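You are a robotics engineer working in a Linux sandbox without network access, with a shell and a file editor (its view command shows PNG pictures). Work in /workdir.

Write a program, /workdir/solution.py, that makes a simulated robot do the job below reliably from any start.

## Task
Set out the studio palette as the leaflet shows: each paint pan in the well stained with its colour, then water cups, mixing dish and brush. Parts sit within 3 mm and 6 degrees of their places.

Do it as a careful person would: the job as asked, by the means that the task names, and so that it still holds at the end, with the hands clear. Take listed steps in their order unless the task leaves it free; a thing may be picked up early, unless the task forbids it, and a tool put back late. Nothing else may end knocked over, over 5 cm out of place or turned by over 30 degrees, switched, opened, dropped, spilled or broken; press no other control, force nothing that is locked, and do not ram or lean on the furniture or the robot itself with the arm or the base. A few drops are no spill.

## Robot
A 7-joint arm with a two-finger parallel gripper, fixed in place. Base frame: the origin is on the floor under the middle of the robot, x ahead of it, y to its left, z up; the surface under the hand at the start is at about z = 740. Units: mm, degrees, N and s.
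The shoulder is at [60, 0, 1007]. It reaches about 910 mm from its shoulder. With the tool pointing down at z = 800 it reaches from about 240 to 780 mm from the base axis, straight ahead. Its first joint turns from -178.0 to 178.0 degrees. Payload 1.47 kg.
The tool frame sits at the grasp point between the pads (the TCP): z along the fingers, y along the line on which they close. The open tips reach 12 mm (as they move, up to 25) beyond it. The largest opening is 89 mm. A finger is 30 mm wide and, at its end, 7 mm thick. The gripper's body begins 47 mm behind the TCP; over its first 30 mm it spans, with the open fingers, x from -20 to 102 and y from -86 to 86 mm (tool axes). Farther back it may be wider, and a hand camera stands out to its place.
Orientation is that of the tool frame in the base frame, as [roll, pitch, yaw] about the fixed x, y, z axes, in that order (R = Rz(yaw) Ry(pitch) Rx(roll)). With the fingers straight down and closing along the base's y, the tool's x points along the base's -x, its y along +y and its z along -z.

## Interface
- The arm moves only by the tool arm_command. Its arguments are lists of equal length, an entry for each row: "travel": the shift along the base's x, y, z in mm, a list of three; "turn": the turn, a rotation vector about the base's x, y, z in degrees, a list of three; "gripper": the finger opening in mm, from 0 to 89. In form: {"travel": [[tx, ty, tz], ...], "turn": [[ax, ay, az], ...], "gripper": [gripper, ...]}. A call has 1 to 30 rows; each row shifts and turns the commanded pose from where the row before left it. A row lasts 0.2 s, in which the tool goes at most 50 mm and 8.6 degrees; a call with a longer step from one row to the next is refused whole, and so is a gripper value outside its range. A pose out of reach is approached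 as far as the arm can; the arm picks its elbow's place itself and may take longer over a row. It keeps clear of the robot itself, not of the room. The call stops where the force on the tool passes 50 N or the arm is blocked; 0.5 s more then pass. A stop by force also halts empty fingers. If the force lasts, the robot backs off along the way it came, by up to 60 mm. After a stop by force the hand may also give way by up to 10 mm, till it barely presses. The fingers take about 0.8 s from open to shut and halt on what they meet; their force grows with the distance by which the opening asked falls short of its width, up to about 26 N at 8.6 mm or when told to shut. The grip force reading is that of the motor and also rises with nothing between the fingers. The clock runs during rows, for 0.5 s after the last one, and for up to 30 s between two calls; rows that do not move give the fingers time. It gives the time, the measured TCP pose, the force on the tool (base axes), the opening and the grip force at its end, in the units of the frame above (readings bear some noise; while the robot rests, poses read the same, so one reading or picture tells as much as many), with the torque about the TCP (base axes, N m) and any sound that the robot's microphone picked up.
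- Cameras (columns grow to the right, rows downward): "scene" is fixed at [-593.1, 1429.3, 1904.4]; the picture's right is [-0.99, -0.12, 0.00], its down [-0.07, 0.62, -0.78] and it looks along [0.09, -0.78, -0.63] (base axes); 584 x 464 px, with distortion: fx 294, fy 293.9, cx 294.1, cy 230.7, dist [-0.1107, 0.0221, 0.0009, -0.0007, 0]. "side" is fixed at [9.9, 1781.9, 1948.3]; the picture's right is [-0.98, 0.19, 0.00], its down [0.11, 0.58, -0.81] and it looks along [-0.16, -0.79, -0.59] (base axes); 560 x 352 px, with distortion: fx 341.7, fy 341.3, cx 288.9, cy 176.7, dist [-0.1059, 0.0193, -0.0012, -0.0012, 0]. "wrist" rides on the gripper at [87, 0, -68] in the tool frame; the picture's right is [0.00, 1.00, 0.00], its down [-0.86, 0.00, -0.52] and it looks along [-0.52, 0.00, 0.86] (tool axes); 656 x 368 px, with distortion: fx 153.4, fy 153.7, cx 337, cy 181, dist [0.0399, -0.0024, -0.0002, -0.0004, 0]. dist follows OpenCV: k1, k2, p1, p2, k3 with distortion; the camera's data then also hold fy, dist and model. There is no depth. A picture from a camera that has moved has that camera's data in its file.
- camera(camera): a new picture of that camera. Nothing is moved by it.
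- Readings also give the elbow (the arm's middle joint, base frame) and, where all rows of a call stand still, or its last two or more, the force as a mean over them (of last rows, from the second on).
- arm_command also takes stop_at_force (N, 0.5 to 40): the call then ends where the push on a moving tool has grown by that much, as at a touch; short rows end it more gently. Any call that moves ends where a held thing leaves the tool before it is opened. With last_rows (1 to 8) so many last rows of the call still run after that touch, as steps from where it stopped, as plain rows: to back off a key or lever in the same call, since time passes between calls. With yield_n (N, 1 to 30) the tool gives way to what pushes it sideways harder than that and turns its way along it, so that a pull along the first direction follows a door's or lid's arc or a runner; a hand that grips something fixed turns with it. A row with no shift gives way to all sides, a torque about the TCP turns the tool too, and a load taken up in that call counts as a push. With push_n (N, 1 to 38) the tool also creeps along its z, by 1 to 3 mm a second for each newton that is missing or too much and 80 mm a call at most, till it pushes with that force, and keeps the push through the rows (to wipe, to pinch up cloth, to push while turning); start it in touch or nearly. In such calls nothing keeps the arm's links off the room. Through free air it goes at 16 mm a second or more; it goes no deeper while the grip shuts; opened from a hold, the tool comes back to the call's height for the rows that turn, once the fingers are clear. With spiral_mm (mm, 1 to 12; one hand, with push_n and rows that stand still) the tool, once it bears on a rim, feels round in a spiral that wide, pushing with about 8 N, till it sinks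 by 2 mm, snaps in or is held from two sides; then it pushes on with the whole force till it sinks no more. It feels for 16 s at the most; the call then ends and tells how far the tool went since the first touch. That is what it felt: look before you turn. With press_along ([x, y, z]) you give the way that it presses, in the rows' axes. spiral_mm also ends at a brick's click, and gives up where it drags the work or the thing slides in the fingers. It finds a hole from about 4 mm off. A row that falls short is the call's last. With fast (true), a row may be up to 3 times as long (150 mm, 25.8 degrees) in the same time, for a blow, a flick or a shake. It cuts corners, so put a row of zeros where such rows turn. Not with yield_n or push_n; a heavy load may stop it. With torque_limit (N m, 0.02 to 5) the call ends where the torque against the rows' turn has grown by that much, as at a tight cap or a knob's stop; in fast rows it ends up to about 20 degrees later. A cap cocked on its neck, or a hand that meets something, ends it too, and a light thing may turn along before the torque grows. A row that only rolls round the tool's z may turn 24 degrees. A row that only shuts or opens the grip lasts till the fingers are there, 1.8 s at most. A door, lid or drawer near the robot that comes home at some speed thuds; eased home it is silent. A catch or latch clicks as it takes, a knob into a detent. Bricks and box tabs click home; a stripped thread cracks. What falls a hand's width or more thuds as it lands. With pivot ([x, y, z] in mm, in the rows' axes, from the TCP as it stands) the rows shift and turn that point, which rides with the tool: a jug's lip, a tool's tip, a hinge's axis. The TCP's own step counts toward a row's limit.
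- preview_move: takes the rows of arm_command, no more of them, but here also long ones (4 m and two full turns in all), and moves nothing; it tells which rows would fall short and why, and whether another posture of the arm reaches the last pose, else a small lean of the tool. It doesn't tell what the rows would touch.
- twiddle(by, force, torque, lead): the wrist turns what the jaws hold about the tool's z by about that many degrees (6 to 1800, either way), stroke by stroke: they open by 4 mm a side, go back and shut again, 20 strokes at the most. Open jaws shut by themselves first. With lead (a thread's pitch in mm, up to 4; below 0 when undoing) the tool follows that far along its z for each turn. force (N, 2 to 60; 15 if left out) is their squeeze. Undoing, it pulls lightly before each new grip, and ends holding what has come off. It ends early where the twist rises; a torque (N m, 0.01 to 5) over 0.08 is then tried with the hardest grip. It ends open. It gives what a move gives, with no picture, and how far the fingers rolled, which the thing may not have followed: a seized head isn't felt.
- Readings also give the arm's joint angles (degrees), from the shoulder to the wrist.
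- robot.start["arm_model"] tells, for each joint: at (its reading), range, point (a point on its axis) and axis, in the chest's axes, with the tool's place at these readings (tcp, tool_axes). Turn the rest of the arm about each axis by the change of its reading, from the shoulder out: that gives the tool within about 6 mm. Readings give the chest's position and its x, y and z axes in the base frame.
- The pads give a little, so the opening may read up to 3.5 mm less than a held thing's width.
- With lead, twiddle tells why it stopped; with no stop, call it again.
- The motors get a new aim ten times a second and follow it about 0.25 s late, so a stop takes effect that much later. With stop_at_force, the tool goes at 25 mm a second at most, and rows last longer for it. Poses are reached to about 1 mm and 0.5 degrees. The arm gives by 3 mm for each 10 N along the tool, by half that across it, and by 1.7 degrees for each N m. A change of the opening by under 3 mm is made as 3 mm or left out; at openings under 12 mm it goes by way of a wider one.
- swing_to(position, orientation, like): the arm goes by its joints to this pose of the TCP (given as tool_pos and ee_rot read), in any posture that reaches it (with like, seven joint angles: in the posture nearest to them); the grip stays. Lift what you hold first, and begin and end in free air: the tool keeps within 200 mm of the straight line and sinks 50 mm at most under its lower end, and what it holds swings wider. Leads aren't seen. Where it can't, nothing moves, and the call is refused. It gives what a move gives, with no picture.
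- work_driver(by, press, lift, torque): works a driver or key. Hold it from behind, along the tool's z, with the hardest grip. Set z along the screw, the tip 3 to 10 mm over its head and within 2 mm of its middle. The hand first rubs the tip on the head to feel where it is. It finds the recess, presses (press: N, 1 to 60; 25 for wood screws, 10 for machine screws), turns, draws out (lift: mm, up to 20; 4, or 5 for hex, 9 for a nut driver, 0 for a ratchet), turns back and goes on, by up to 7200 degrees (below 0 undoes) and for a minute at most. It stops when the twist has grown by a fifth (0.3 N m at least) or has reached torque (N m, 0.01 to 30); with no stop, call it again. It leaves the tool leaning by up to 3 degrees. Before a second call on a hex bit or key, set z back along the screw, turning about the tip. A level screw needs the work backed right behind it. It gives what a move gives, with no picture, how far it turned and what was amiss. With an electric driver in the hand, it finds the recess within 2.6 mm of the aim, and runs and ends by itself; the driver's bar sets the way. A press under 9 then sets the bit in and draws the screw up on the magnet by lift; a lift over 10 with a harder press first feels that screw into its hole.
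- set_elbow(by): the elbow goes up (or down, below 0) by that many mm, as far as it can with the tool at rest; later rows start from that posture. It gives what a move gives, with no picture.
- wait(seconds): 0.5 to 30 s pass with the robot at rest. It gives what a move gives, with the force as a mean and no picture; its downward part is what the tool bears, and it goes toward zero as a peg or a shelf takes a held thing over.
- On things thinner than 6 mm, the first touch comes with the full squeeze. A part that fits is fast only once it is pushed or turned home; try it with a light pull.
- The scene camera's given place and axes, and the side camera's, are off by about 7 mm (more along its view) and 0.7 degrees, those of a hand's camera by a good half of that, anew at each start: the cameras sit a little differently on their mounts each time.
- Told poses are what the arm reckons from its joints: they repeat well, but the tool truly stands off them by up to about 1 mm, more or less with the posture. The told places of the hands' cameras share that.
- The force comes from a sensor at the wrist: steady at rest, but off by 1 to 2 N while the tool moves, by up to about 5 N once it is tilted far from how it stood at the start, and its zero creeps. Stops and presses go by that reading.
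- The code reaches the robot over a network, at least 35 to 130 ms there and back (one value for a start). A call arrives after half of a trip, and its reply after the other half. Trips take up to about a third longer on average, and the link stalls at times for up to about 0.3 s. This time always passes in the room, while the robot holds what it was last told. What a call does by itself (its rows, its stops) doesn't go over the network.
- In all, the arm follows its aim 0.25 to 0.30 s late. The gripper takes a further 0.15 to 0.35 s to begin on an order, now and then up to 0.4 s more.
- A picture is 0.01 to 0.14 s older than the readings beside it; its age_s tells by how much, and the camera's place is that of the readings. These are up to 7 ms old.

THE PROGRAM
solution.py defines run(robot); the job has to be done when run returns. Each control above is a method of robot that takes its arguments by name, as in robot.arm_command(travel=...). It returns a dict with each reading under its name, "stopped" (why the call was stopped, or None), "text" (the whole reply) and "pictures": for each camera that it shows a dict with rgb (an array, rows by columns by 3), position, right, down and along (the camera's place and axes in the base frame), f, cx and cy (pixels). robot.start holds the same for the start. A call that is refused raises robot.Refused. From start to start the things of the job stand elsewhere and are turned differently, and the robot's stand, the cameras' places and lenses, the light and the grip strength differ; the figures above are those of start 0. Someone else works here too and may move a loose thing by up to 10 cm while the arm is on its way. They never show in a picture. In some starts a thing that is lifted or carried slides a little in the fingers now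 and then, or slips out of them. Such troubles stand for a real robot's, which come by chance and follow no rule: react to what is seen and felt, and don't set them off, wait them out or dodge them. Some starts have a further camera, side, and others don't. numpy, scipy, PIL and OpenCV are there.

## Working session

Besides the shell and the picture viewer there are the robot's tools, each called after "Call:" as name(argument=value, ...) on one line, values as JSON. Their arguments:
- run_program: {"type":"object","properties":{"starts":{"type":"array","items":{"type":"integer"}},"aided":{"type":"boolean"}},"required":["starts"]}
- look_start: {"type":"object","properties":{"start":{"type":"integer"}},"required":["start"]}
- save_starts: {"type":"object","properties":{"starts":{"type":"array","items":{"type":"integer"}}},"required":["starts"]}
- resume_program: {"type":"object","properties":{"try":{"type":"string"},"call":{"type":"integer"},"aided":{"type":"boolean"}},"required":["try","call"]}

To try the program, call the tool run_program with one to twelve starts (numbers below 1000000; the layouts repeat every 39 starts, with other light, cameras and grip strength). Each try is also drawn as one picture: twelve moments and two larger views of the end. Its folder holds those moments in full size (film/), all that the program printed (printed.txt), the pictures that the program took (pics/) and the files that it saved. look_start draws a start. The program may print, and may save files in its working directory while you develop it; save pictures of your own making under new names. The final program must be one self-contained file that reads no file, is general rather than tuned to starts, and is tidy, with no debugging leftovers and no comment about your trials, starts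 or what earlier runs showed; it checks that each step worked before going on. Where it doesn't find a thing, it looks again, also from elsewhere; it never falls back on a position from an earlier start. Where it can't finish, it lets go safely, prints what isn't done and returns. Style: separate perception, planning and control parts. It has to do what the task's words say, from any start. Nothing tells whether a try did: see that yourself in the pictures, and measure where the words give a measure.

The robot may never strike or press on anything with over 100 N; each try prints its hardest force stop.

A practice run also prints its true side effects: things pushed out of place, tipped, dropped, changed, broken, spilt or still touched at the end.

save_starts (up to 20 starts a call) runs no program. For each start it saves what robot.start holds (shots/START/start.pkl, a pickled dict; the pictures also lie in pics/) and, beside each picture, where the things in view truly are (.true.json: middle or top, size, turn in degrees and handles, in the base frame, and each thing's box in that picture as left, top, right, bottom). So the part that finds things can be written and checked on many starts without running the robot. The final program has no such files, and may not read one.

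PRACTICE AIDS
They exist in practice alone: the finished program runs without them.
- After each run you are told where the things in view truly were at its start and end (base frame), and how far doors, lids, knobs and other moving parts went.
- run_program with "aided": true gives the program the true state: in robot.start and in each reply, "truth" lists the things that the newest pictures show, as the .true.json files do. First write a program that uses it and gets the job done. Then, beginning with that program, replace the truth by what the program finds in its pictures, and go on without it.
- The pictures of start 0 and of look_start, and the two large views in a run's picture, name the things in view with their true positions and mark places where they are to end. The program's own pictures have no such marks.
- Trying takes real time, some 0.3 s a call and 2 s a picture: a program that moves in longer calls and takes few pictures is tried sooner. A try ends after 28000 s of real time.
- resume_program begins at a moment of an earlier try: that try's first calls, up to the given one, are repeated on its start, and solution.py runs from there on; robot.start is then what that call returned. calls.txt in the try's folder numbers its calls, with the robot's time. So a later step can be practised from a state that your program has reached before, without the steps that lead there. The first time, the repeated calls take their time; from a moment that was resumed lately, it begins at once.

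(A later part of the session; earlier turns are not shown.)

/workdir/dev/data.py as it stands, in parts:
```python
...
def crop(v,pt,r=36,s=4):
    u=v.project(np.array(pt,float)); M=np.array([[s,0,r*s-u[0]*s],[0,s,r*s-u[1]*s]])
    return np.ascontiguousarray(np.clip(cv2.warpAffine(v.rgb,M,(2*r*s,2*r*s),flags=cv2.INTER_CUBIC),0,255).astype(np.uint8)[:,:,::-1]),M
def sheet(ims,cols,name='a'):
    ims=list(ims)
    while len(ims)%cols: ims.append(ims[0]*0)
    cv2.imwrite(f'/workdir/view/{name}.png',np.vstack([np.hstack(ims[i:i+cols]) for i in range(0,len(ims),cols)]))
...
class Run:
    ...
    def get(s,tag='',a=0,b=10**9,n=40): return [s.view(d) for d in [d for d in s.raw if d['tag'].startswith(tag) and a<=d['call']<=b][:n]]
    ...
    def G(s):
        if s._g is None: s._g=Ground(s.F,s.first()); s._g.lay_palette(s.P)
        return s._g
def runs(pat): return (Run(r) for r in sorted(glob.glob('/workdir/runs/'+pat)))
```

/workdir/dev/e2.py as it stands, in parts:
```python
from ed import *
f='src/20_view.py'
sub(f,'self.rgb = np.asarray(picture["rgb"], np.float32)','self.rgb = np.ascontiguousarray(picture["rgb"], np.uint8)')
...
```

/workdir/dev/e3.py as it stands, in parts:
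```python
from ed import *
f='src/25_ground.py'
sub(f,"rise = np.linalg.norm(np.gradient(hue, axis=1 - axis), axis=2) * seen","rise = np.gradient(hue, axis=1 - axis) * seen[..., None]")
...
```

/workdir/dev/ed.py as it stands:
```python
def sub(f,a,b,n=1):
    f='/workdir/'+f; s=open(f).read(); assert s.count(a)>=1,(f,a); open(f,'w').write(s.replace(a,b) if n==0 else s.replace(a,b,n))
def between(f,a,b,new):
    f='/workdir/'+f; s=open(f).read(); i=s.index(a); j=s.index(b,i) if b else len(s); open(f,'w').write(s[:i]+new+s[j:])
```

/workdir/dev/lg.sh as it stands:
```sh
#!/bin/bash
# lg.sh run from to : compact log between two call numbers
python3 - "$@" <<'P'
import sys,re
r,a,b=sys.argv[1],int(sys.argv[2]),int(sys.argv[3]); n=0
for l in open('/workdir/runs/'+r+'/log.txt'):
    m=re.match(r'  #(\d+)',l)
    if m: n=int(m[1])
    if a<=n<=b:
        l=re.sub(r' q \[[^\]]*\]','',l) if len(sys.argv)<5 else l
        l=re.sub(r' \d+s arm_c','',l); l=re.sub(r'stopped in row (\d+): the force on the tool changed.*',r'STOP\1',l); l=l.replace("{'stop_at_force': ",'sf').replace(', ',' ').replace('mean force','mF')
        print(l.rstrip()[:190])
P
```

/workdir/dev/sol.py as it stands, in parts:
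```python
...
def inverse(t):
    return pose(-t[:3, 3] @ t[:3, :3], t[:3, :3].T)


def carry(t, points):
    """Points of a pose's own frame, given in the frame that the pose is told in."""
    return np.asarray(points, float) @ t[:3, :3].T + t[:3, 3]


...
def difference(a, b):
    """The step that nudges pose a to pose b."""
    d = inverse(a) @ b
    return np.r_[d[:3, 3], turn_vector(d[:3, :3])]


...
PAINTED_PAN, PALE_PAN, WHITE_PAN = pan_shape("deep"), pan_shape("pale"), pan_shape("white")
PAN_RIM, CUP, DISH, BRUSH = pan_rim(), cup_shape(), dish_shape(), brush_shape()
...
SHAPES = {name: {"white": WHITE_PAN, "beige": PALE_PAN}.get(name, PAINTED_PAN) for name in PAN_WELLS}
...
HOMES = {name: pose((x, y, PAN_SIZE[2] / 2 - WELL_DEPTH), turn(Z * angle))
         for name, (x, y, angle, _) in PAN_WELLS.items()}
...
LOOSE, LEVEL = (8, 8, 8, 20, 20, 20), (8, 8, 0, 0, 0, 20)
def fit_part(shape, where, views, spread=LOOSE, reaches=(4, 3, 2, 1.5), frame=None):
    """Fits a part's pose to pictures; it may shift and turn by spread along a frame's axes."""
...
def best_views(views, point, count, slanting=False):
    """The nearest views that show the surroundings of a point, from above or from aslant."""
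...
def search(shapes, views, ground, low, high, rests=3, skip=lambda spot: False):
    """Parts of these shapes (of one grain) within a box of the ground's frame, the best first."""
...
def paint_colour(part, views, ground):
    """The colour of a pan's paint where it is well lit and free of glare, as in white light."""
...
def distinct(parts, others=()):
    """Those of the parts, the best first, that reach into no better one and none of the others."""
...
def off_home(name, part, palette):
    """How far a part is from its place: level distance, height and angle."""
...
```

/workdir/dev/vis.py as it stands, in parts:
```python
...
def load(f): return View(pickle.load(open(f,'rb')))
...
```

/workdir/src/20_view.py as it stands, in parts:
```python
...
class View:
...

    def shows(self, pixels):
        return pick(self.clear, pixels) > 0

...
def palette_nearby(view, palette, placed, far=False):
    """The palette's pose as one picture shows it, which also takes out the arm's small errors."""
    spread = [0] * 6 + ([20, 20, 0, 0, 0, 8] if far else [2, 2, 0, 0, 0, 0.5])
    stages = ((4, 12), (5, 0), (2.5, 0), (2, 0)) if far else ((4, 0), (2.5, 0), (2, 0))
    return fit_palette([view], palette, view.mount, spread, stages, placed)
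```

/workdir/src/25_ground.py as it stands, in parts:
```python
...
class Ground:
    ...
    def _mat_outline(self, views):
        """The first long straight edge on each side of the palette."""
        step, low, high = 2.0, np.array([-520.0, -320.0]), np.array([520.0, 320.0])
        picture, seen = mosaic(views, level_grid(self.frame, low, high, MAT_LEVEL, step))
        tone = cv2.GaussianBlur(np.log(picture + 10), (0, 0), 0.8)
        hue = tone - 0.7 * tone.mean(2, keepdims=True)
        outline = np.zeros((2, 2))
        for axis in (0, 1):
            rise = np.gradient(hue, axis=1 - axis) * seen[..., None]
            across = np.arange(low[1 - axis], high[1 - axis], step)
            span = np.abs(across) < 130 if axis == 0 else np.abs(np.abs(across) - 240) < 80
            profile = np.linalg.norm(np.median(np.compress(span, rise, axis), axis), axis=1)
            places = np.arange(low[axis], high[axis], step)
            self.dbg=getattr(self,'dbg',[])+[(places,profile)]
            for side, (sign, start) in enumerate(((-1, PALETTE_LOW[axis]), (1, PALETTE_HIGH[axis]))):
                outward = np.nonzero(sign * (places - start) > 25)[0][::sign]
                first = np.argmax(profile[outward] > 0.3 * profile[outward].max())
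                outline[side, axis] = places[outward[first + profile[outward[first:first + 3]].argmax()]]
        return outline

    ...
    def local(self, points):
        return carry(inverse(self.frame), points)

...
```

View /workdir/view/a.png

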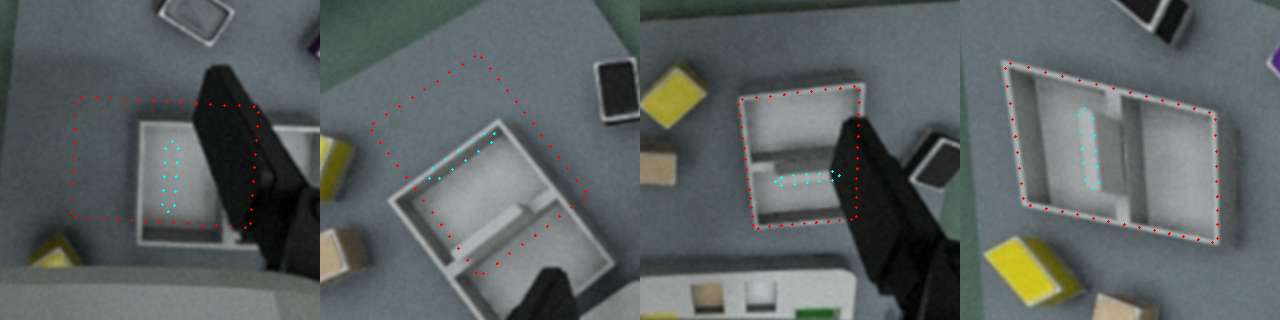

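```bash
cd /workdir && dev/lg.sh 014_start3 540 592 | grep -v "shot\|off " | cut -c1-185 | grep -v "^  #5[4-7][0-9] .*w 88"; echo; dev/lg.sh 014_start6 206 212 | cut -c1-175; echo; dev/lg.sh 014_start22 177 183 | cut -c1-175; echo;  dev/lg.sh 014_start16 358 377 | cut -c1-175
```

```text
  #540 5 sf4} [711.0 202.9 789.6] [-172.7 12.5 -30.2] F [0.0 -0.8 -0.7] w 46.9 0.1
  #541 1  [711.0 202.7 789.6] [-172.7 12.5 -30.2] F [0.1 -1.2 -0.6] w 38.0 27.9 mF: [0.17 -1.04 -0.56]
  #542 3  [710.9 202.5 809.3] [-172.7 12.5 -30.2] F [0.1 -1.0 -0.8] w 38.0 27.6
<<< take None [0.4 0.0 27.1]
<< pick <plan 1.6 w38 tz[0.25 0.07 -0.97] home>
>> put_home [second cup <plan 1.6 w38 tz[0.25 0.07 -0.97] home>] #542 915s
  #544 13  [448.7 313.6 847.1] [-174.7 -11.4 29.7] F [0.1 -1.1 -0.6] w 26.1 0.1 stopped in row 10: the held thing left the tool; the commanded pose is now the measured one
!! put_home TROUBLE the arm was stopped on its way
>> free_the_hand [second cup] #544 918s
  #545 1  [448.7 313.4 847.0] [-174.7 -11.4 29.7] F [0.0 -0.7 -1.0] w 46.9 0.1 mF: [0.12 -0.87 -0.74]
  #546 3  [448.7 313.1 858.9] [-174.7 -11.4 29.7] F [0.1 -0.8 -0.7] w 46.9 0.1
  #547 1  [448.2 314.1 881.1] [-174.7 -11.4 29.8] F [0.0 -1.0 -0.5] w 46.9 0.1
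<< free_the_hand None
>> seek [second cup <cup [125.0 0.5 17.0] tilt 0 yaw 61 s0.00> 128] #547 920s
<<< confirmed None best <cup [123.7 0.8 17.0] tilt 0 yaw 61 s0.09>
<<< recognise <cup [115.8 -3.1 27.8] tilt 100 yaw -16 s0.35>
<<< confirmed None best <cup [115.9 -3.2 28.0] tilt 100 yaw -22 s0.23>
<<< recognise <cup [180.3 25.4 4.0] tilt 0 yaw 45 s0.44>
<<< confirmed <cup [180.0 25.0 4.0] tilt 0 yaw 45 s0.57> best <cup [180.0 25.0 4.0] tilt 0 yaw 45 s0.57>
<< seek [<cup [180.0 25.0 4.0] tilt 0 yaw 45 s0.57> [V V]]
>> pick [second cup <cup [180.0 25.0 4.0] tilt 0 yaw 45 s0.57> [V V]] #577 960s
  #579 2  [509.1 296.3 828.1] [-179.9 0.3 -15.0] F [0.0 -1.0 -0.6] w 46.9 0.0
>>> take [<cup [180.1 24.9 4.0] tilt 0 yaw 45 s0.63> [0.0 0.0 26.6] 38.00] #580 964s
  #581 1  [508.9 296.3 806.1] [-179.9 0.3 -15.0] F [-0.2 -0.8 -0.6] w 46.9 0.1
  #582 5 sf4} [508.7 296.2 794.5] [-180.0 0.3 -15.0] F [0.1 -0.8 -0.5] w 46.9 0.1
  #583 1  [508.7 296.3 794.6] [-179.9 0.3 -15.0] F [-0.1 -0.7 -0.3] w 37.6 27.9 mF: [0.02 -0.73 -0.38]
  #584 3  [509.1 296.8 813.9] [-179.9 0.3 -15.0] F [-0.2 -0.9 -0.5] w 26.1 0.1 stopped in row 3: the held thing left the tool; the commanded pose is now the measured one
!!! take TROUBLE the part is not in the fingers
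!! pick TROUBLE the part is not in the fingers
>> free_the_hand [second cup] #584 970s
  #585 1  [509.2 296.7 813.9] [-179.9 0.3 -15.0] F [-0.2 -0.8 -0.6] w 46.9 0.0 mF: [-0.11 -0.8 -0.54]
  #586 3  [509.2 296.3 826.7] [-179.9 0.3 -15.0] F [0.1 -0.8 -0.7] w 46.9 0.1
  #587 1  [508.4 296.7 848.3] [-179.9 0.3 -15.0] F [-0.1 -0.8 -0.6] w 46.9 0.0
<< free_the_hand None
>> seek [second cup <cup [180.3 25.1 4.0] tilt 0 yaw 45 s0.00> 128] #587 974s
  #589 1  [492.8 301.4 815.8] [-180.0 0.3 -16.6] F [-0.1 -0.9 -0.5] w 88.4 0.1
  #592 14  [506.1 279.3 815.1] [180.0 0.6 83.5] F [0.0 -0.8 -0.5] w 88.4 0.1

  #207 19  [567.9 99.2 818.1] [179.9 0.1 82.7] F [-0.1 -0.3 0.3] w 46.7 0.1
    off [-1.2 -0.   0.2 -0.1 -0.1 -0.1]
  #208 shot 44 pick:blue
>>> take [<pan [361.1 -122.3 -4.9] tilt 0 yaw 128 s0.71> [0.0 0.0 25.6] 38.00] #208 463s
  #209 1  [568.0 100.1 795.8] [179.9 0.1 82.7] F [-0.2 -0.3 0.3] w 46.4 0.1
  #210 5 sf4} [568.4 100.0 784.3] [179.9 0.1 82.7] F [-0.1 -0.1 0.3] w 46.4 0.1
  #211 1  [568.4 100.1 784.3] [179.9 0.1 82.7] F [-0.2 -0.3 0.4] w 25.5 0.2 mF: [-0.23 -0.29 0.35]
!!! take TROUBLE the part is not in the fingers
!! pick TROUBLE the part is not in the fingers
>> free_the_hand [blue] #211 467s
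  #212 1  [568.4 100.1 784.3] [179.9 0.1 82.7] F [-0.3 -0.2 0.4] w 46.4 0.0 mF: [-0.22 -0.27 0.38]

  #177 11  [375.2 -319.5 818.7] [-179.9 -0.2 -56.7] F [-0.2 -0.1 0.0] w 46.7 0.1
    off [ 0.4 -1.1 -0.3  0.1  0.2 -0.1]
  #178 shot 47 pick:teal
>>> take [<pan [250.1 -70.2 -5.0] tilt 0 yaw 213 s0.65> [0.0 0.0 25.6] 38.00] #178 428s
  #179 1  [374.5 -320.1 796.4] [180.0 -0.2 -56.7] F [-0.2 0.0 0.2] w 46.7 0.1
  #180 5 sf4} [374.1 -320.2 783.8] [-179.9 -0.2 -56.7] F [0.0 -0.1 0.2] w 46.7 0.1
  #181 1  [374.1 -320.3 783.9] [-179.9 -0.2 -56.7] F [-0.1 -0.1 0.5] w 38.1 27.9 mF: [-0.1 -0.08 0.36]
  #182 3  [374.0 -319.7 804.7] [-179.9 -0.2 -56.7] F [0.0 -0.1 0.1] w 25.6 0.0 stopped in row 3: the held thing left the tool; the commanded pose is now the measured one
!!! take TROUBLE the part is not in the fingers
!! pick TROUBLE the part is not in the fingers
>> free_the_hand [teal] #182 433s
  #183 1  [374.0 -319.7 804.6] [-179.9 -0.2 -56.7] F [0.0 -0.2 0.1] w 46.7 0.0 mF: [-0.07 -0.13 0.16]

  #358 shot 113 pick:black
>>> take [<pan [-231.9 -65.9 -2.5] tilt 2 yaw 155 s0.54> [0.0 0.0 25.6] 38.00] #358 772s
  #359 1  [186.9 488.7 799.4] [179.5 2.0 110.5] F [0.3 -0.5 0.2] w 47.2 0.0
  #360 5 sf4} [187.4 487.4 786.3] [179.4 2.6 110.5] F [0.7 -0.3 0.3] w 47.2 0.1
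    off [-1.2 -1.   0.7 -0.1 -0.2  0.1]
  #361 1  [187.4 487.6 786.6] [179.4 2.5 110.5] F [0.7 -0.4 0.9] w 38.0 28.0 mF: [0.66 -0.36 0.57]
    off [-1.  -0.9  0.4 -0.1 -0.1  0.1]
  #362 3  [188.0 487.2 806.9] [179.4 2.5 110.5] F [0.3 -0.4 0.3] w 38.0 27.8
    off [-1.2 -0.2  0.1 -0.1 -0.1  0.1]
<<< take None [1.3 0.0 24.9]
<< pick <plan 0.9 w38 tz[0.0 0.0 -1.0] home>
>> put_home [black <plan 0.9 w38 tz[0.0 0.0 -1.0] home>] #362 777s
  #364 10  [483.3 389.0 804.7] [179.9 0.0 134.9] F [0.0 -0.3 0.1] w 38.0 27.6
  #365 shot 114 put_home:black
<<< look V held [0.7 0.  0.1] p-0.1 | firm 0.48 slid 0.54 [0.1 0.  1.3] p-1.0
<<< palette_nearby [[399.9 370.8 763.9] 0.94] [ 0.56  0.27  0.    0.    0.   -0.02]
  #366 1  [483.8 388.5 804.7] [179.9 0.0 134.9] F [-0.2 -0.1 -0.2] w 38.0 27.7
    off [ 1.1 -0.2  0.2 -0.1 -0.1  0.2]
  #367 11 sf4} [484.4 388.8 793.4] [179.9 0.0 134.9] F [0.2 -0.3 0.5] w 38.0 27.8 STOP11
  #368 6 sf9} [484.4 388.8 793.3] [179.9 0.0 134.9] F [-0.1 -0.5 1.4] w 38.0 28.5 STOP6
<<< lower 3.40
  #369 1  [484.0 387.9 804.4] [179.9 0.0 134.9] F [0.0 -0.2 -0.3] w 38.0 27.2
  #370 shot 115 put_home:black
<<< look V held [1.  0.  0.1] p-0.1 | firm 0.52 slid 0.54 [0.5 0.  0.6] p-1.2
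<<< palette_nearby [[399.8 370.5 763.9] 0.93] [ 0.68  0.06  0.    0.    0.   -0.06]
  #371 1  [484.5 387.5 804.3] [179.9 0.0 134.9] F [0.1 0.0 0.2] w 38.0 28.4
  #372 11 sf4} [484.3 388.7 793.5] [179.9 0.0 134.9] F [-0.6 0.5 1.1] w 38.0 27.9 STOP10
  #373 6 sf9} [484.5 388.8 793.2] [179.7 0.0 135.0] F [-4.4 -0.9 7.7] w 38.0 27.7
    off [ 1.3  0.7 -4.1 -0.3 -0.1  0.1]
<<< lower 3.26
  #374 1 {'push_n': 8 'spiral_mm': 3.5 'press_along': [0.0 0.0 -1.0]} [476.7 385.7 792.4] [179.5 2.2 135.1] F [3.6 -6.3 12.2] w 38.0 28.4 mF: [0.85 -0.54 7.85] the tool went s
<<< jiggle 2.46
  #375 1  [477.0 385.3 792.5] [179.5 2.2 135.0] F [0.3 -0.1 0.4] w 46.8 0.0 mF: [0.39 -0.03 0.65]
  #376 3  [469.1 389.7 796.3] [-179.9 1.4 135.7] F [0.2 0.0 0.4] w 46.8 0.1
  #377 1  [469.7 389.2 819.0] [-179.9 1.4 135.7] F [0.3 0.0 0.4] w 46.8 0.0
<< put_home None
```

```bash
cd /workdir && grep "sits_right False" runs/014*/log.txt | cut -c10-200; dev/lg.sh 014_start9 405 490 | grep -v "^  #\|off \|^=" | cut -c1-150 | tail -22; grep "^=   pink" runs/014_start9/log.txt
```

```text
start16/log.txt:<<< sits_right False white [<pan [-122.8, 16.4, 1.0] tilt 0 yaw 90 s0.22>] [0.4 0.  0.1]
start2/log.txt:<< sits_right False blue [<pan [0.5, 71.9, 1.0] tilt 0 yaw -2 s0.43> <pan [1.8, 72.1, 2.3] tilt 4 yaw -0 s0.56>] [2.8 1.3 4.5]
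start22/log.txt:<< sits_right False brown [<pan [122.8, 23.0, 1.0] tilt 0 yaw 90 s0.48> <pan [122.8, 23.4, 3.7] tilt 1 yaw 90 s0.63>] [0.7 2.7 1.4]
start22/log.txt:<< sits_right False first cup [<cup [63.5, 24.9, 10.0] tilt 0 yaw -0 s0.21> <cup [62.9, 24.7, 10.0] tilt 2 yaw -0 s0.22>] [2.  0.  2.5]
start22/log.txt:<< sits_right False blue [<pan [0.5, 72.1, 1.0] tilt 0 yaw 0 s0.44> <pan [-1.4, 72.4, 2.6] tilt 4 yaw -0 s0.62>] [2.1 1.6 4. ]
start22/log.txt:<< sits_right False second cup [<cup [63.4, -22.9, 10.0] tilt 0 yaw -0 s0.29> <cup [64.6, -22.7, 10.1] tilt 5 yaw -0 s0.32>] [2.  0.1 4.8]
start22/log.txt:<< sits_right False brush [<brush [-0.4, -116.3, 10.9] tilt 90 yaw -0 s0.70> <brush [-0.8, -116.5, 10.8] tilt 89 yaw 52 s0.71>] [2.4 0.1 1. ]
start3/log.txt:<< sits_right False brush [<brush [-0.6, -116.9, 10.9] tilt 90 yaw -0 s0.69> <brush [-1.5, -116.5, 11.3] tilt 89 yaw 60 s0.71>] [2.4 0.4 1.8]
start37/log.txt:<< sits_right False beige [<pan [-120.7, -22.0, 1.0] tilt 0 yaw 90 s0.39> <pan [-121.4, -23.4, -0.4] tilt 3 yaw 90 s0.45>] [0.5 1.4 2.7]
start37/log.txt:<< sits_right False beige [<pan [-120.3, -22.3, 1.0] tilt 0 yaw 89 s0.40> <pan [-120.8, -23.4, -0.3] tilt 3 yaw 90 s0.45>] [1.  1.3 2.7]
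start8/log.txt:<< sits_right False gold [<pan [-47.0, -72.3, 1.0] tilt 0 yaw 0 s0.48> <pan [-46.2, -71.0, 3.9] tilt 2 yaw -0 s0.66>] [1.  2.9 1.9]
start8/log.txt:<< sits_right False gold [<pan [-46.8, -72.3, 1.0] tilt 0 yaw -0 s0.50> <pan [-46.0, -71.2, 3.7] tilt 1 yaw -0 s0.66>] [0.8 2.7 1.3]
start8/log.txt:<< sits_right False brush [<brush [-2.3, -115.7, 10.9] tilt 90 yaw 0 s0.70>] [2.5 0.  0.1]
<<< confirmed None best <pan [245.2 -46.0 -5.0] tilt 0 yaw 55 s0.02>
<<< recognise None
<<< recognise None
<< seek [None [V V V V V]]
>> survey [] #422 704s
<<< recognise <dish [-265.2 54.9 2.0] tilt 0 yaw 184 s0.69>
<<< recognise <brush [1.0 143.4 2.0] tilt 90 yaw 89 s0.59>
>>> seek [first cup <cup [205.8 59.5 4.0] tilt 2 yaw 45 s0.45> 16] #467 818s
<<<< confirmed <cup [205.9 59.0 4.0] tilt 0 yaw 45 s0.61> best <cup [205.9 59.0 4.0] tilt 0 yaw 45 s0.61>
<<< seek [<cup [205.9 59.0 4.0] tilt 0 yaw 45 s0.61> [V V]]
>>> seek [second cup <cup [407.4 111.2 -4.5] tilt 91 yaw 125 s0.41> 16] #473 843s
<<<< confirmed <cup [407.2 111.6 -5.0] tilt 90 yaw 87 s0.43> best <cup [407.2 111.6 -5.0] tilt 90 yaw 87 s0.43>
<<< seek [<cup [407.2 111.6 -5.0] tilt 90 yaw 87 s0.43> [V V V]]
<< survey None
>> seek [red <pan [308.7 12.7 -3.9] tilt 1 yaw 62 s0.73> 128] #482 854s
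<<< confirmed <pan [308.4 12.4 -5.0] tilt 0 yaw 62 s0.70> best <pan [308.4 12.4 -5.0] tilt 0 yaw 62 s0.70>
<< seek [<pan [308.4 12.4 -5.0] tilt 0 yaw 62 s0.70> [V V]]
>> pick [red <pan [308.4 12.4 -5.0] tilt 0 yaw 62 s0.70> [V V]] #488 861s
=   pink <pan [-378.6, -146.2, -7.5] tilt 24 yaw 64 s0.56>
=   pink <pan [-379.6, -146.2, -7.4] tilt 23 yaw 64 s0.64>
```

```bash
cd /workdir/dev && export OMP_NUM_THREADS=1 && python3 - <<'E'
from ed import *
sub('src/25_ground.py',"            self.dbg=getattr(self,'dbg',[])+[(places,profile)]\n","")
sub('src/20_view.py','''    def shows(self''','''    def aligned(self, seen, known):
        """The same picture, its camera moved so that a thing seen at one pose lies at the known one."""
        view = copy.copy(self)
        view.told, view.camera, view.tool = (known @ inverse(seen) @ t for t in (self.told, self.camera, self.tool))
        view.eye = view.camera[:3, 3]
        return view

    def shows(self''')
E
./build.sh log.py trace.py; cat > t35.py <<'E'
from data import *
R=Run('014_start9'); G=R.G
V=R.get('seek:red',400,423); print([v.call for v in V]); print([[ (t['name'],t['centre']) for t in v.truth if 'red' in t['name']] for v in V])
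c=carry(G.frame,(308.4,12.4,-5))
f=search([PAINTED_PAN,WHITE_PAN],V,G,np.array((245,-46))-128,np.array((245,-46))+128,5)
for p in distinct(f)[:8]: print(G.local(p.centre).round(),round(p.tilt),round(p.score,2),paint_colour(p,V,G))
sheet([crop(v,c,50,2)[0] for v in V],5)
E
python3 t35.py; cat > t36.py <<'E'
from data import *
names=list(HOMES)
for R in runs('014_start*'):
    D=[d for d in R.raw if d['tag'].startswith('doubtful')][-4:]
    if not D or R.name.endswith('16'): continue
    V=[R.view(d) for d in D]; fits=[palette_nearby(v,R.P,names) for v in V]
    print(R.name,[(difference(R.P,p)[[0,1,5]].round(1).tolist(),round(s,2)) for p,s in fits])
    A=[v.aligned(p,R.P) for v,(p,s) in zip(V,fits)]
    for W in (V,A):
        out=[]
        for n in names:
            h=R.P@HOMES[n]; w=best_views(W,h[:3,3],3,SHAPES[n] is CUP)
            a=fit_part(SHAPES[n],h,w,LEVEL); b=fit_part(SHAPES[n],h,w)
            out.append(np.r_[off_home(n,a,R.P)[0],a.score,b.score/a.score,off_home(n,b,R.P)])
        out=np.array(out); print('  max',out.max(0).round(2),'min score',out[:,1].min().round(2),names[out[:,1].argmin()],'brush',carry(inverse(R.P),a.centre).round(1))
E
python3 t36.py
```

```text
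[410, 413, 416, 419, 422]
[[('red paint pan', [556.0, 127.0, 759.0])], [('red paint pan', [591.0, 126.0, 759.0])], [('red paint pan', [591.0, 126.0, 759.0])], [('red paint pan', [591.0, 126.0, 759.0])], [('red paint pan', [591.0, 126.0, 759.0])]]
[121. -22.   3.] 6 0.51 [ 97.942764  55.720627 141.5626  ]
[308.  12.  -3.] 1 0.48 [202.88634  52.61849  55.06915]
[121.  23.   3.] 5 0.48 [96.495834 62.297855 44.01382 ]
[ 356. -157.  -16.] 169 0.27 None
[124.   3.  18.] 95 0.27 [173.0446  174.71552 176.92712]
[153.  17.  15.] 61 0.23 [71.9115   54.43879  46.597717]
[123.  43.  15.] 94 0.23 [157.7443  161.7208  166.25787]
[122. -48.  23.] 87 0.22 [195.82785 198.23676 198.25038]
014_start2 [([1.0, 0.7, 0.1], 0.8), ([1.3, 0.3, -0.0], 0.76), ([1.4, -0.1, 0.0], 0.83), ([1.2, -0.0, -0.0], 0.85)]
  max [1.99 0.62 1.28 2.78 2.94 4.48] min score 0.32 first cup brush [   0.7 -115.5   10.9]
  max [0.95 0.62 1.28 2.21 2.59 4.45] min score 0.32 first cup brush [  -0.4 -115.5   10.9]
014_start22 [([-0.1, -0.6, 0.0], 0.81), ([-0.5, -1.0, 0.0], 0.86), ([-0.1, -0.6, 0.0], 0.88), ([1.1, -0.8, 0.0], 0.81)]
  max [2.15 0.7  1.19 2.35 2.23 7.77] min score 0.29 second cup brush [  -0.3 -116.8   10.9]
  max [1.56 0.7  1.13 1.93 2.03 4.95] min score 0.31 second cup brush [  -0.2 -115.9   10.9]
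014_start3 [([0.3, 0.0, 0.0], 0.79), ([0.6, -0.3, -0.1], 0.76), ([-0.2, -0.0, -0.1], 0.89), ([0.5, -0.3, -0.1], 0.84)]
  max [2.26 0.69 1.21 2.36 1.75 6.13] min score 0.36 first cup brush [  -0.6 -116.9   10.9]
  max [2.22 0.68 1.12 2.47 1.72 5.82] min score 0.36 first cup brush [  -0.9 -116.7   10.9]
014_start37 [([0.6, 0.0, 0.1], 0.88), ([0.4, 0.5, -0.1], 0.82), ([0.6, -0.1, -0.0], 0.84), ([-0.3, 0.3, -0.1], 0.8)]
  max [1.73 0.65 1.17 2.33 4.17 5.69] min score 0.36 first cup brush [   0.9 -115.3   10.9]
  max [1.   0.69 1.11 2.63 5.02 7.05] min score 0.38 first cup brush [   0.2 -115.4   10.9]
014_start6 [([-0.0, -0.0, -0.0], 0.84), ([0.4, -0.1, -0.0], 0.8), ([0.1, -0.9, 0.3], 0.88), ([1.0, 0.4, 0.0], 0.89)]
  max [1.19 0.7  1.57 2.61 2.65 3.29] min score 0.32 first cup brush [   0.2 -115.7   10.9]
  max [1.21 0.69 1.21 1.95 2.11 4.04] min score 0.34 first cup brush [  -0.3 -115.9   10.9]
014_start8 [([-0.2, -0.3, 0.1], 0.87), ([-0.8, -0.4, -0.2], 0.71), ([-1.0, -0.3, -0.0], 0.85), ([-0.2, 0.1, -0.1], 0.84)]
  max [2.47 0.7  1.25 2.69 2.48 6.44] min score 0.4 first cup brush [  -2.3 -115.7   10.9]
  max [2.18 0.7  1.19 2.38 2.28 6.09] min score 0.4 first cup brush [  -1.9 -115.8   10.9]
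014_start9 [([0.0, 0.1, 0.1], 0.79), ([-0.0, -0.5, -0.1], 0.82), ([-0.4, -0.3, 0.1], 0.9), ([0.2, 0.4, -0.1], 0.83)]
  max [1.78 0.67 1.28 2.23 2.4  5.59] min score 0.24 first cup brush [  -0.5 -116.4   10.9]
  max [2.09 0.68 1.18 2.53 1.89 5.71] min score 0.24 first cup brush [  -0.6 -116.7   10.9]
```

View /workdir/view/a.png

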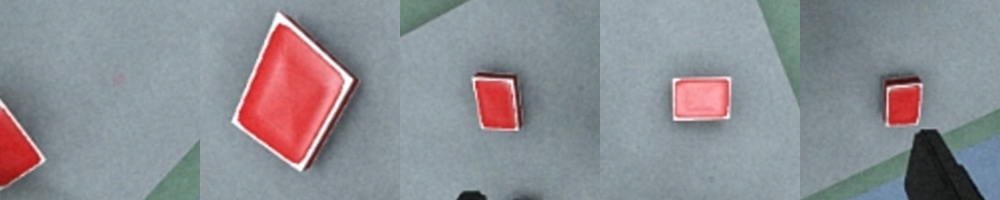

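```bash
cd /workdir && for r in 2 3 6 8 9 22 37; do echo == $r; awk '/> set_out \[brush/{p=1} p' runs/014_start$r/log.txt | grep "confirmed\|> take\|< take\|look V\|lower\|sits_right.*brush" | cut -c1-175; done
```

```text
== 2
<<< confirmed <brush [1.5, 142.9, 0.5] tilt 91 yaw 92 s0.54> best <brush [1.5, 142.9, 0.5] tilt 91 yaw 92 s0.54>
>>> take [<brush [1.5, 143.3, 0.5] tilt 91 yaw 180 s0.55> [-21.7, 0.0, 0.0] 10.80] #676 1111s
<<< take None [0.4, 0.0, 21.2]
<<< look V held [-0.4  0.  -0. ] p-0.0 | firm 0.58 slid 0.68 [-1.4 -0.1  1.1] p-1.0 
<<< lower 1.14 
<<< sits_right True brush [<brush [-0.3, -113.2, 10.9] tilt 90 yaw 0 s0.68>] [1.6 0.  0. ]
<< sits_right True brush [<brush [-0.6, -115.4, 10.9] tilt 90 yaw 0 s0.62>] [1. 0. 0.]
<<< confirmed <pan [0.5, 72.1, 1.0] tilt 0 yaw 0 s0.56> best <pan [0.5, 72.1, 1.0] tilt 0 yaw 0 s0.56>
== 3
<<< confirmed <brush [0.5, 142.6, 0.7] tilt 91 yaw -95 s0.59> best <brush [0.5, 142.6, 0.7] tilt 91 yaw -95 s0.59>
>>> take [<brush [1.1, 143.1, 0.7] tilt 91 yaw 180 s0.59> [-21.7, 0.0, 0.0] 10.80] #665 1107s
<<< take None [-0.2, 0.0, 21.6]
<<< look V held [-0.3  0.  -0. ] p-0.1 | firm 0.61 slid 0.71 [-1.5 -0.   1.2] p-0.9 
<<< lower 1.69 
<<< sits_right True brush [<brush [0.5, -113.9, 10.9] tilt 90 yaw -0 s0.73>] [1.2 0.  0.1]
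<< sits_right False brush [<brush [-0.6, -116.9, 10.9] tilt 90 yaw -0 s0.69> <brush [-1.5, -116.5, 11.3] tilt 89 yaw 60 s0.71>] [2.4 0.4 1.8]
<<< confirmed <brush [0.5, -115.6, 10.1] tilt 90 yaw -90 s0.66> best <brush [0.5, -115.6, 10.1] tilt 90 yaw -90 s0.66>
== 6
<<< confirmed <brush [0.7, 142.6, 0.6] tilt 91 yaw -98 s0.58> best <brush [0.7, 142.6, 0.6] tilt 91 yaw -98 s0.58>
>>> take [<brush [1.1, 142.9, 0.6] tilt 91 yaw 180 s0.58> [-21.7, 0.0, 0.0] 10.80] #735 1254s
<<< take None [-0.6, 0.0, 21.8]
<<< look V held [-0.2  0.  -0. ] p-0.1 | firm 0.69 slid 0.72 [-0.9  0.1  0.8] p-1.1 
<<< lower 1.18 
<<< sits_right True brush [<brush [0.9, -113.2, 10.9] tilt 90 yaw 0 s0.73>] [1.3 0.  0.1]
<< sits_right True brush [<brush [0.2, -115.6, 10.9] tilt 90 yaw 0 s0.70> <brush [-0.5, -116.0, 10.4] tilt 89 yaw 81 s0.72>] [1.4 0.5 1.4]
== 8
<<< confirmed <brush [-0.2, 142.6, -0.0] tilt 91 yaw -96 s0.62> best <brush [-0.2, 142.6, -0.0] tilt 91 yaw -96 s0.62>
>>> take [<brush [0.1, 142.9, -0.0] tilt 91 yaw 180 s0.60> [-21.7, 0.0, 0.0] 10.80] #632 1037s
<<< take None [-0.4, 0.0, 21.1]
<<< look V held [-0.3  0.  -0. ] p-0.1 | firm 0.63 slid 0.69 [-1.   0.2  0.9] p-1.0 
<<< lower 0.92 
<<< sits_right True brush [<brush [0.8, -112.9, 10.9] tilt 90 yaw -0 s0.72>] [1.7 0.  0.1]
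<< sits_right False brush [<brush [-2.3, -115.7, 10.9] tilt 90 yaw 0 s0.70>] [2.5 0.  0.1]
<<< confirmed <brush [-0.4, -113.6, 13.5] tilt 90 yaw -89 s0.67> best <brush [-0.4, -113.6, 13.5] tilt 90 yaw -89 s0.67>
>>> take [<brush [-0.3, -113.5, 13.4] tilt 90 yaw 0 s0.68> [-21.7, 0.0, 0.0] 10.80] #666 1087s
<<< take None [0.1, 0.0, 21.3]
<<< look V held [-0.7  0.2  4. ] p0.0 | firm 0.40 slid 0.70 [-0.7  0.2  4. ] p0.0 
<<< look V held [-0.6  0.2  4.1] p0.0 | firm 0.70 slid 0.71 [-0.8  0.3  4.6] p-0.1 
<<< lower 0.08 
<<< sits_right True brush [<brush [-0.0, -114.0, 10.9] tilt 90 yaw -0 s0.73>] [0.7 0.  0. ]
== 9
<<< confirmed <brush [1.4, 142.8, 1.1] tilt 91 yaw 101 s0.56> best <brush [1.4, 142.8, 1.1] tilt 91 yaw 101 s0.56>
>>> take [<brush [0.7, 143.1, 1.1] tilt 91 yaw 180 s0.59> [-21.7, 0.0, 0.0] 10.80] #708 1206s
<<< take None [0.3, 0.0, 21.1]
<<< look V held [-0.1  0.   0. ] p-0.0 | firm 0.58 slid 0.68 [-1.  -0.1  2.4] p-0.7 
<<< lower 1.39 
<<< sits_right True brush [<brush [1.3, -114.1, 10.9] tilt 90 yaw -0 s0.74>] [0.7 0.  0. ]
<< sits_right True brush [<brush [-0.5, -116.4, 10.9] tilt 90 yaw -0 s0.67> <brush [-1.6, -116.2, 11.1] tilt 88 yaw -17 s0.68>] [2.2 0.2 2. ]
== 22
<<< confirmed None best <brush [0.5, 142.6, 0.8] tilt 91 yaw 216 s0.58>
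<<< confirmed <brush [0.3, 142.6, 1.0] tilt 91 yaw 160 s0.59> best <brush [0.3, 142.6, 1.0] tilt 91 yaw 160 s0.59>
>>> take [<brush [0.3, 142.7, 1.0] tilt 91 yaw 180 s0.57> [-21.7, 0.0, 0.0] 10.80] #638 1088s
<<< take None [-1.0, 0.0, 21.0]
<<< look V held [-0.2 -0.  -0. ] p0.0 | firm 0.56 slid 0.65 [-1.   0.1 -1. ] p1.5 
<<< lower 1.38 
<<< sits_right True brush [<brush [-1.6, -113.9, 10.9] tilt 90 yaw -0 s0.66>] [1.7 0.  0. ]
<< sits_right False brush [<brush [-0.4, -116.3, 10.9] tilt 90 yaw -0 s0.70> <brush [-0.8, -116.5, 10.8] tilt 89 yaw 52 s0.71>] [2.4 0.1 1. ]
<<< confirmed <brush [0.5, -115.1, 10.5] tilt 90 yaw 270 s0.69> best <brush [0.5, -115.1, 10.5] tilt 90 yaw 270 s0.69>
== 37
<<< confirmed <brush [0.7, 142.4, 0.3] tilt 91 yaw -100 s0.56> best <brush [0.7, 142.4, 0.3] tilt 91 yaw -100 s0.56>
>>> take [<brush [0.1, 142.4, 0.3] tilt 91 yaw 180 s0.56> [-21.7, 0.0, 0.0] 10.80] #722 1231s
<<< take None [0.2, 0.0, 19.5]
<<< look V held [0.2 0.  0. ] p0.1 | firm 0.51 slid 0.59 [ 0.1  0.2 -1.6] p2.3 
<<< lower 1.40 
<<< sits_right True brush [<brush [-0.7, -113.7, 10.9] tilt 90 yaw -0 s0.64>] [1.5 0.  0.2]
<< sits_right True brush [<brush [1.2, -115.7, 10.9] tilt 90 yaw -0 s0.65> <brush [1.4, -115.1, 11.6] tilt 91 yaw 183 s0.67>] [1.  0.7 1. ]
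```

```bash
cd /workdir/dev && export OMP_NUM_THREADS=1 && cat > t37.py <<'E'
from data import *
import collections
for R in runs('014_start[238]'):
    c=collections.Counter(t['name'] for d in R.raw for t in (d['truth'] or [])); print(R.name,{k:v for k,v in c.items() if 'pan' not in k}, max(len(d['truth'] or []) for d in R.raw))
    print([t for t in R.raw[-1]['truth'] if 'pan' not in t['name']])
E
python3 t37.py; python3 -c "
import json,glob,collections
print(collections.Counter(t['name'] for f in glob.glob('/workdir/shots/*/pics/*.true.json') for t in (lambda j: j if isinstance(j,list) else j.get('things',[]))(json.load(open(f)))))"
```

```text
014_start2 {'mixing dish': 165, 'small water cup': 165} 16
[{'name': 'mixing dish', 'centre': [273.0, 428.0, 772.0], 'size': [116.0, 80.0, 30.0], 'yaw': -45.0, 'tilt': 0, 'foot_top_z': [757.0, 787.0], 'handles': [[273.0, 428.0, 780.0]]}, {'name': 'small water cup', 'centre': [356.0, 379.0, 774.0], 'size': [38.0, 38.0, 34.0], 'yaw': 131.0, 'tilt': 0, 'foot_top_z': [757.0, 791.0]}]
014_start3 {'mixing dish': 160, 'small water cup': 160} 16
[{'name': 'mixing dish', 'centre': [343.0, 428.0, 772.0], 'size': [116.0, 80.0, 30.0], 'yaw': 135.0, 'tilt': 0, 'foot_top_z': [757.0, 787.0], 'handles': [[343.0, 428.0, 780.0]]}, {'name': 'small water cup', 'centre': [392.0, 344.0, 774.0], 'size': [38.0, 38.0, 34.0], 'yaw': -28.0, 'tilt': 0, 'foot_top_z': [757.0, 791.0]}]
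014_start8 {'mixing dish': 162, 'small water cup': 226} 16
[{'name': 'mixing dish', 'centre': [307.0, 533.0, 772.0], 'size': [116.0, 80.0, 30.0], 'yaw': -45.0, 'tilt': 0, 'foot_top_z': [757.0, 787.0], 'handles': [[307.0, 533.0, 780.0]]}, {'name': 'small water cup', 'centre': [357.0, 450.0, 774.0], 'size': [38.0, 38.0, 34.0], 'yaw': -137.0, 'tilt': 0, 'foot_top_z': [757.0, 791.0]}]
Counter({'small water cup': 126, 'green paint pan': 117, 'teal paint pan': 117, 'blue paint pan': 117, 'black paint pan': 117, 'grey paint pan': 117, 'brown paint pan': 117, 'purple paint pan': 117, 'red paint pan': 117, 'orange paint pan': 117, 'gold paint pan': 117, 'beige paint pan': 117, 'white paint pan': 117, 'mixing dish': 117, 'pink paint pan': 114, 'yellow paint pan': 111})
```

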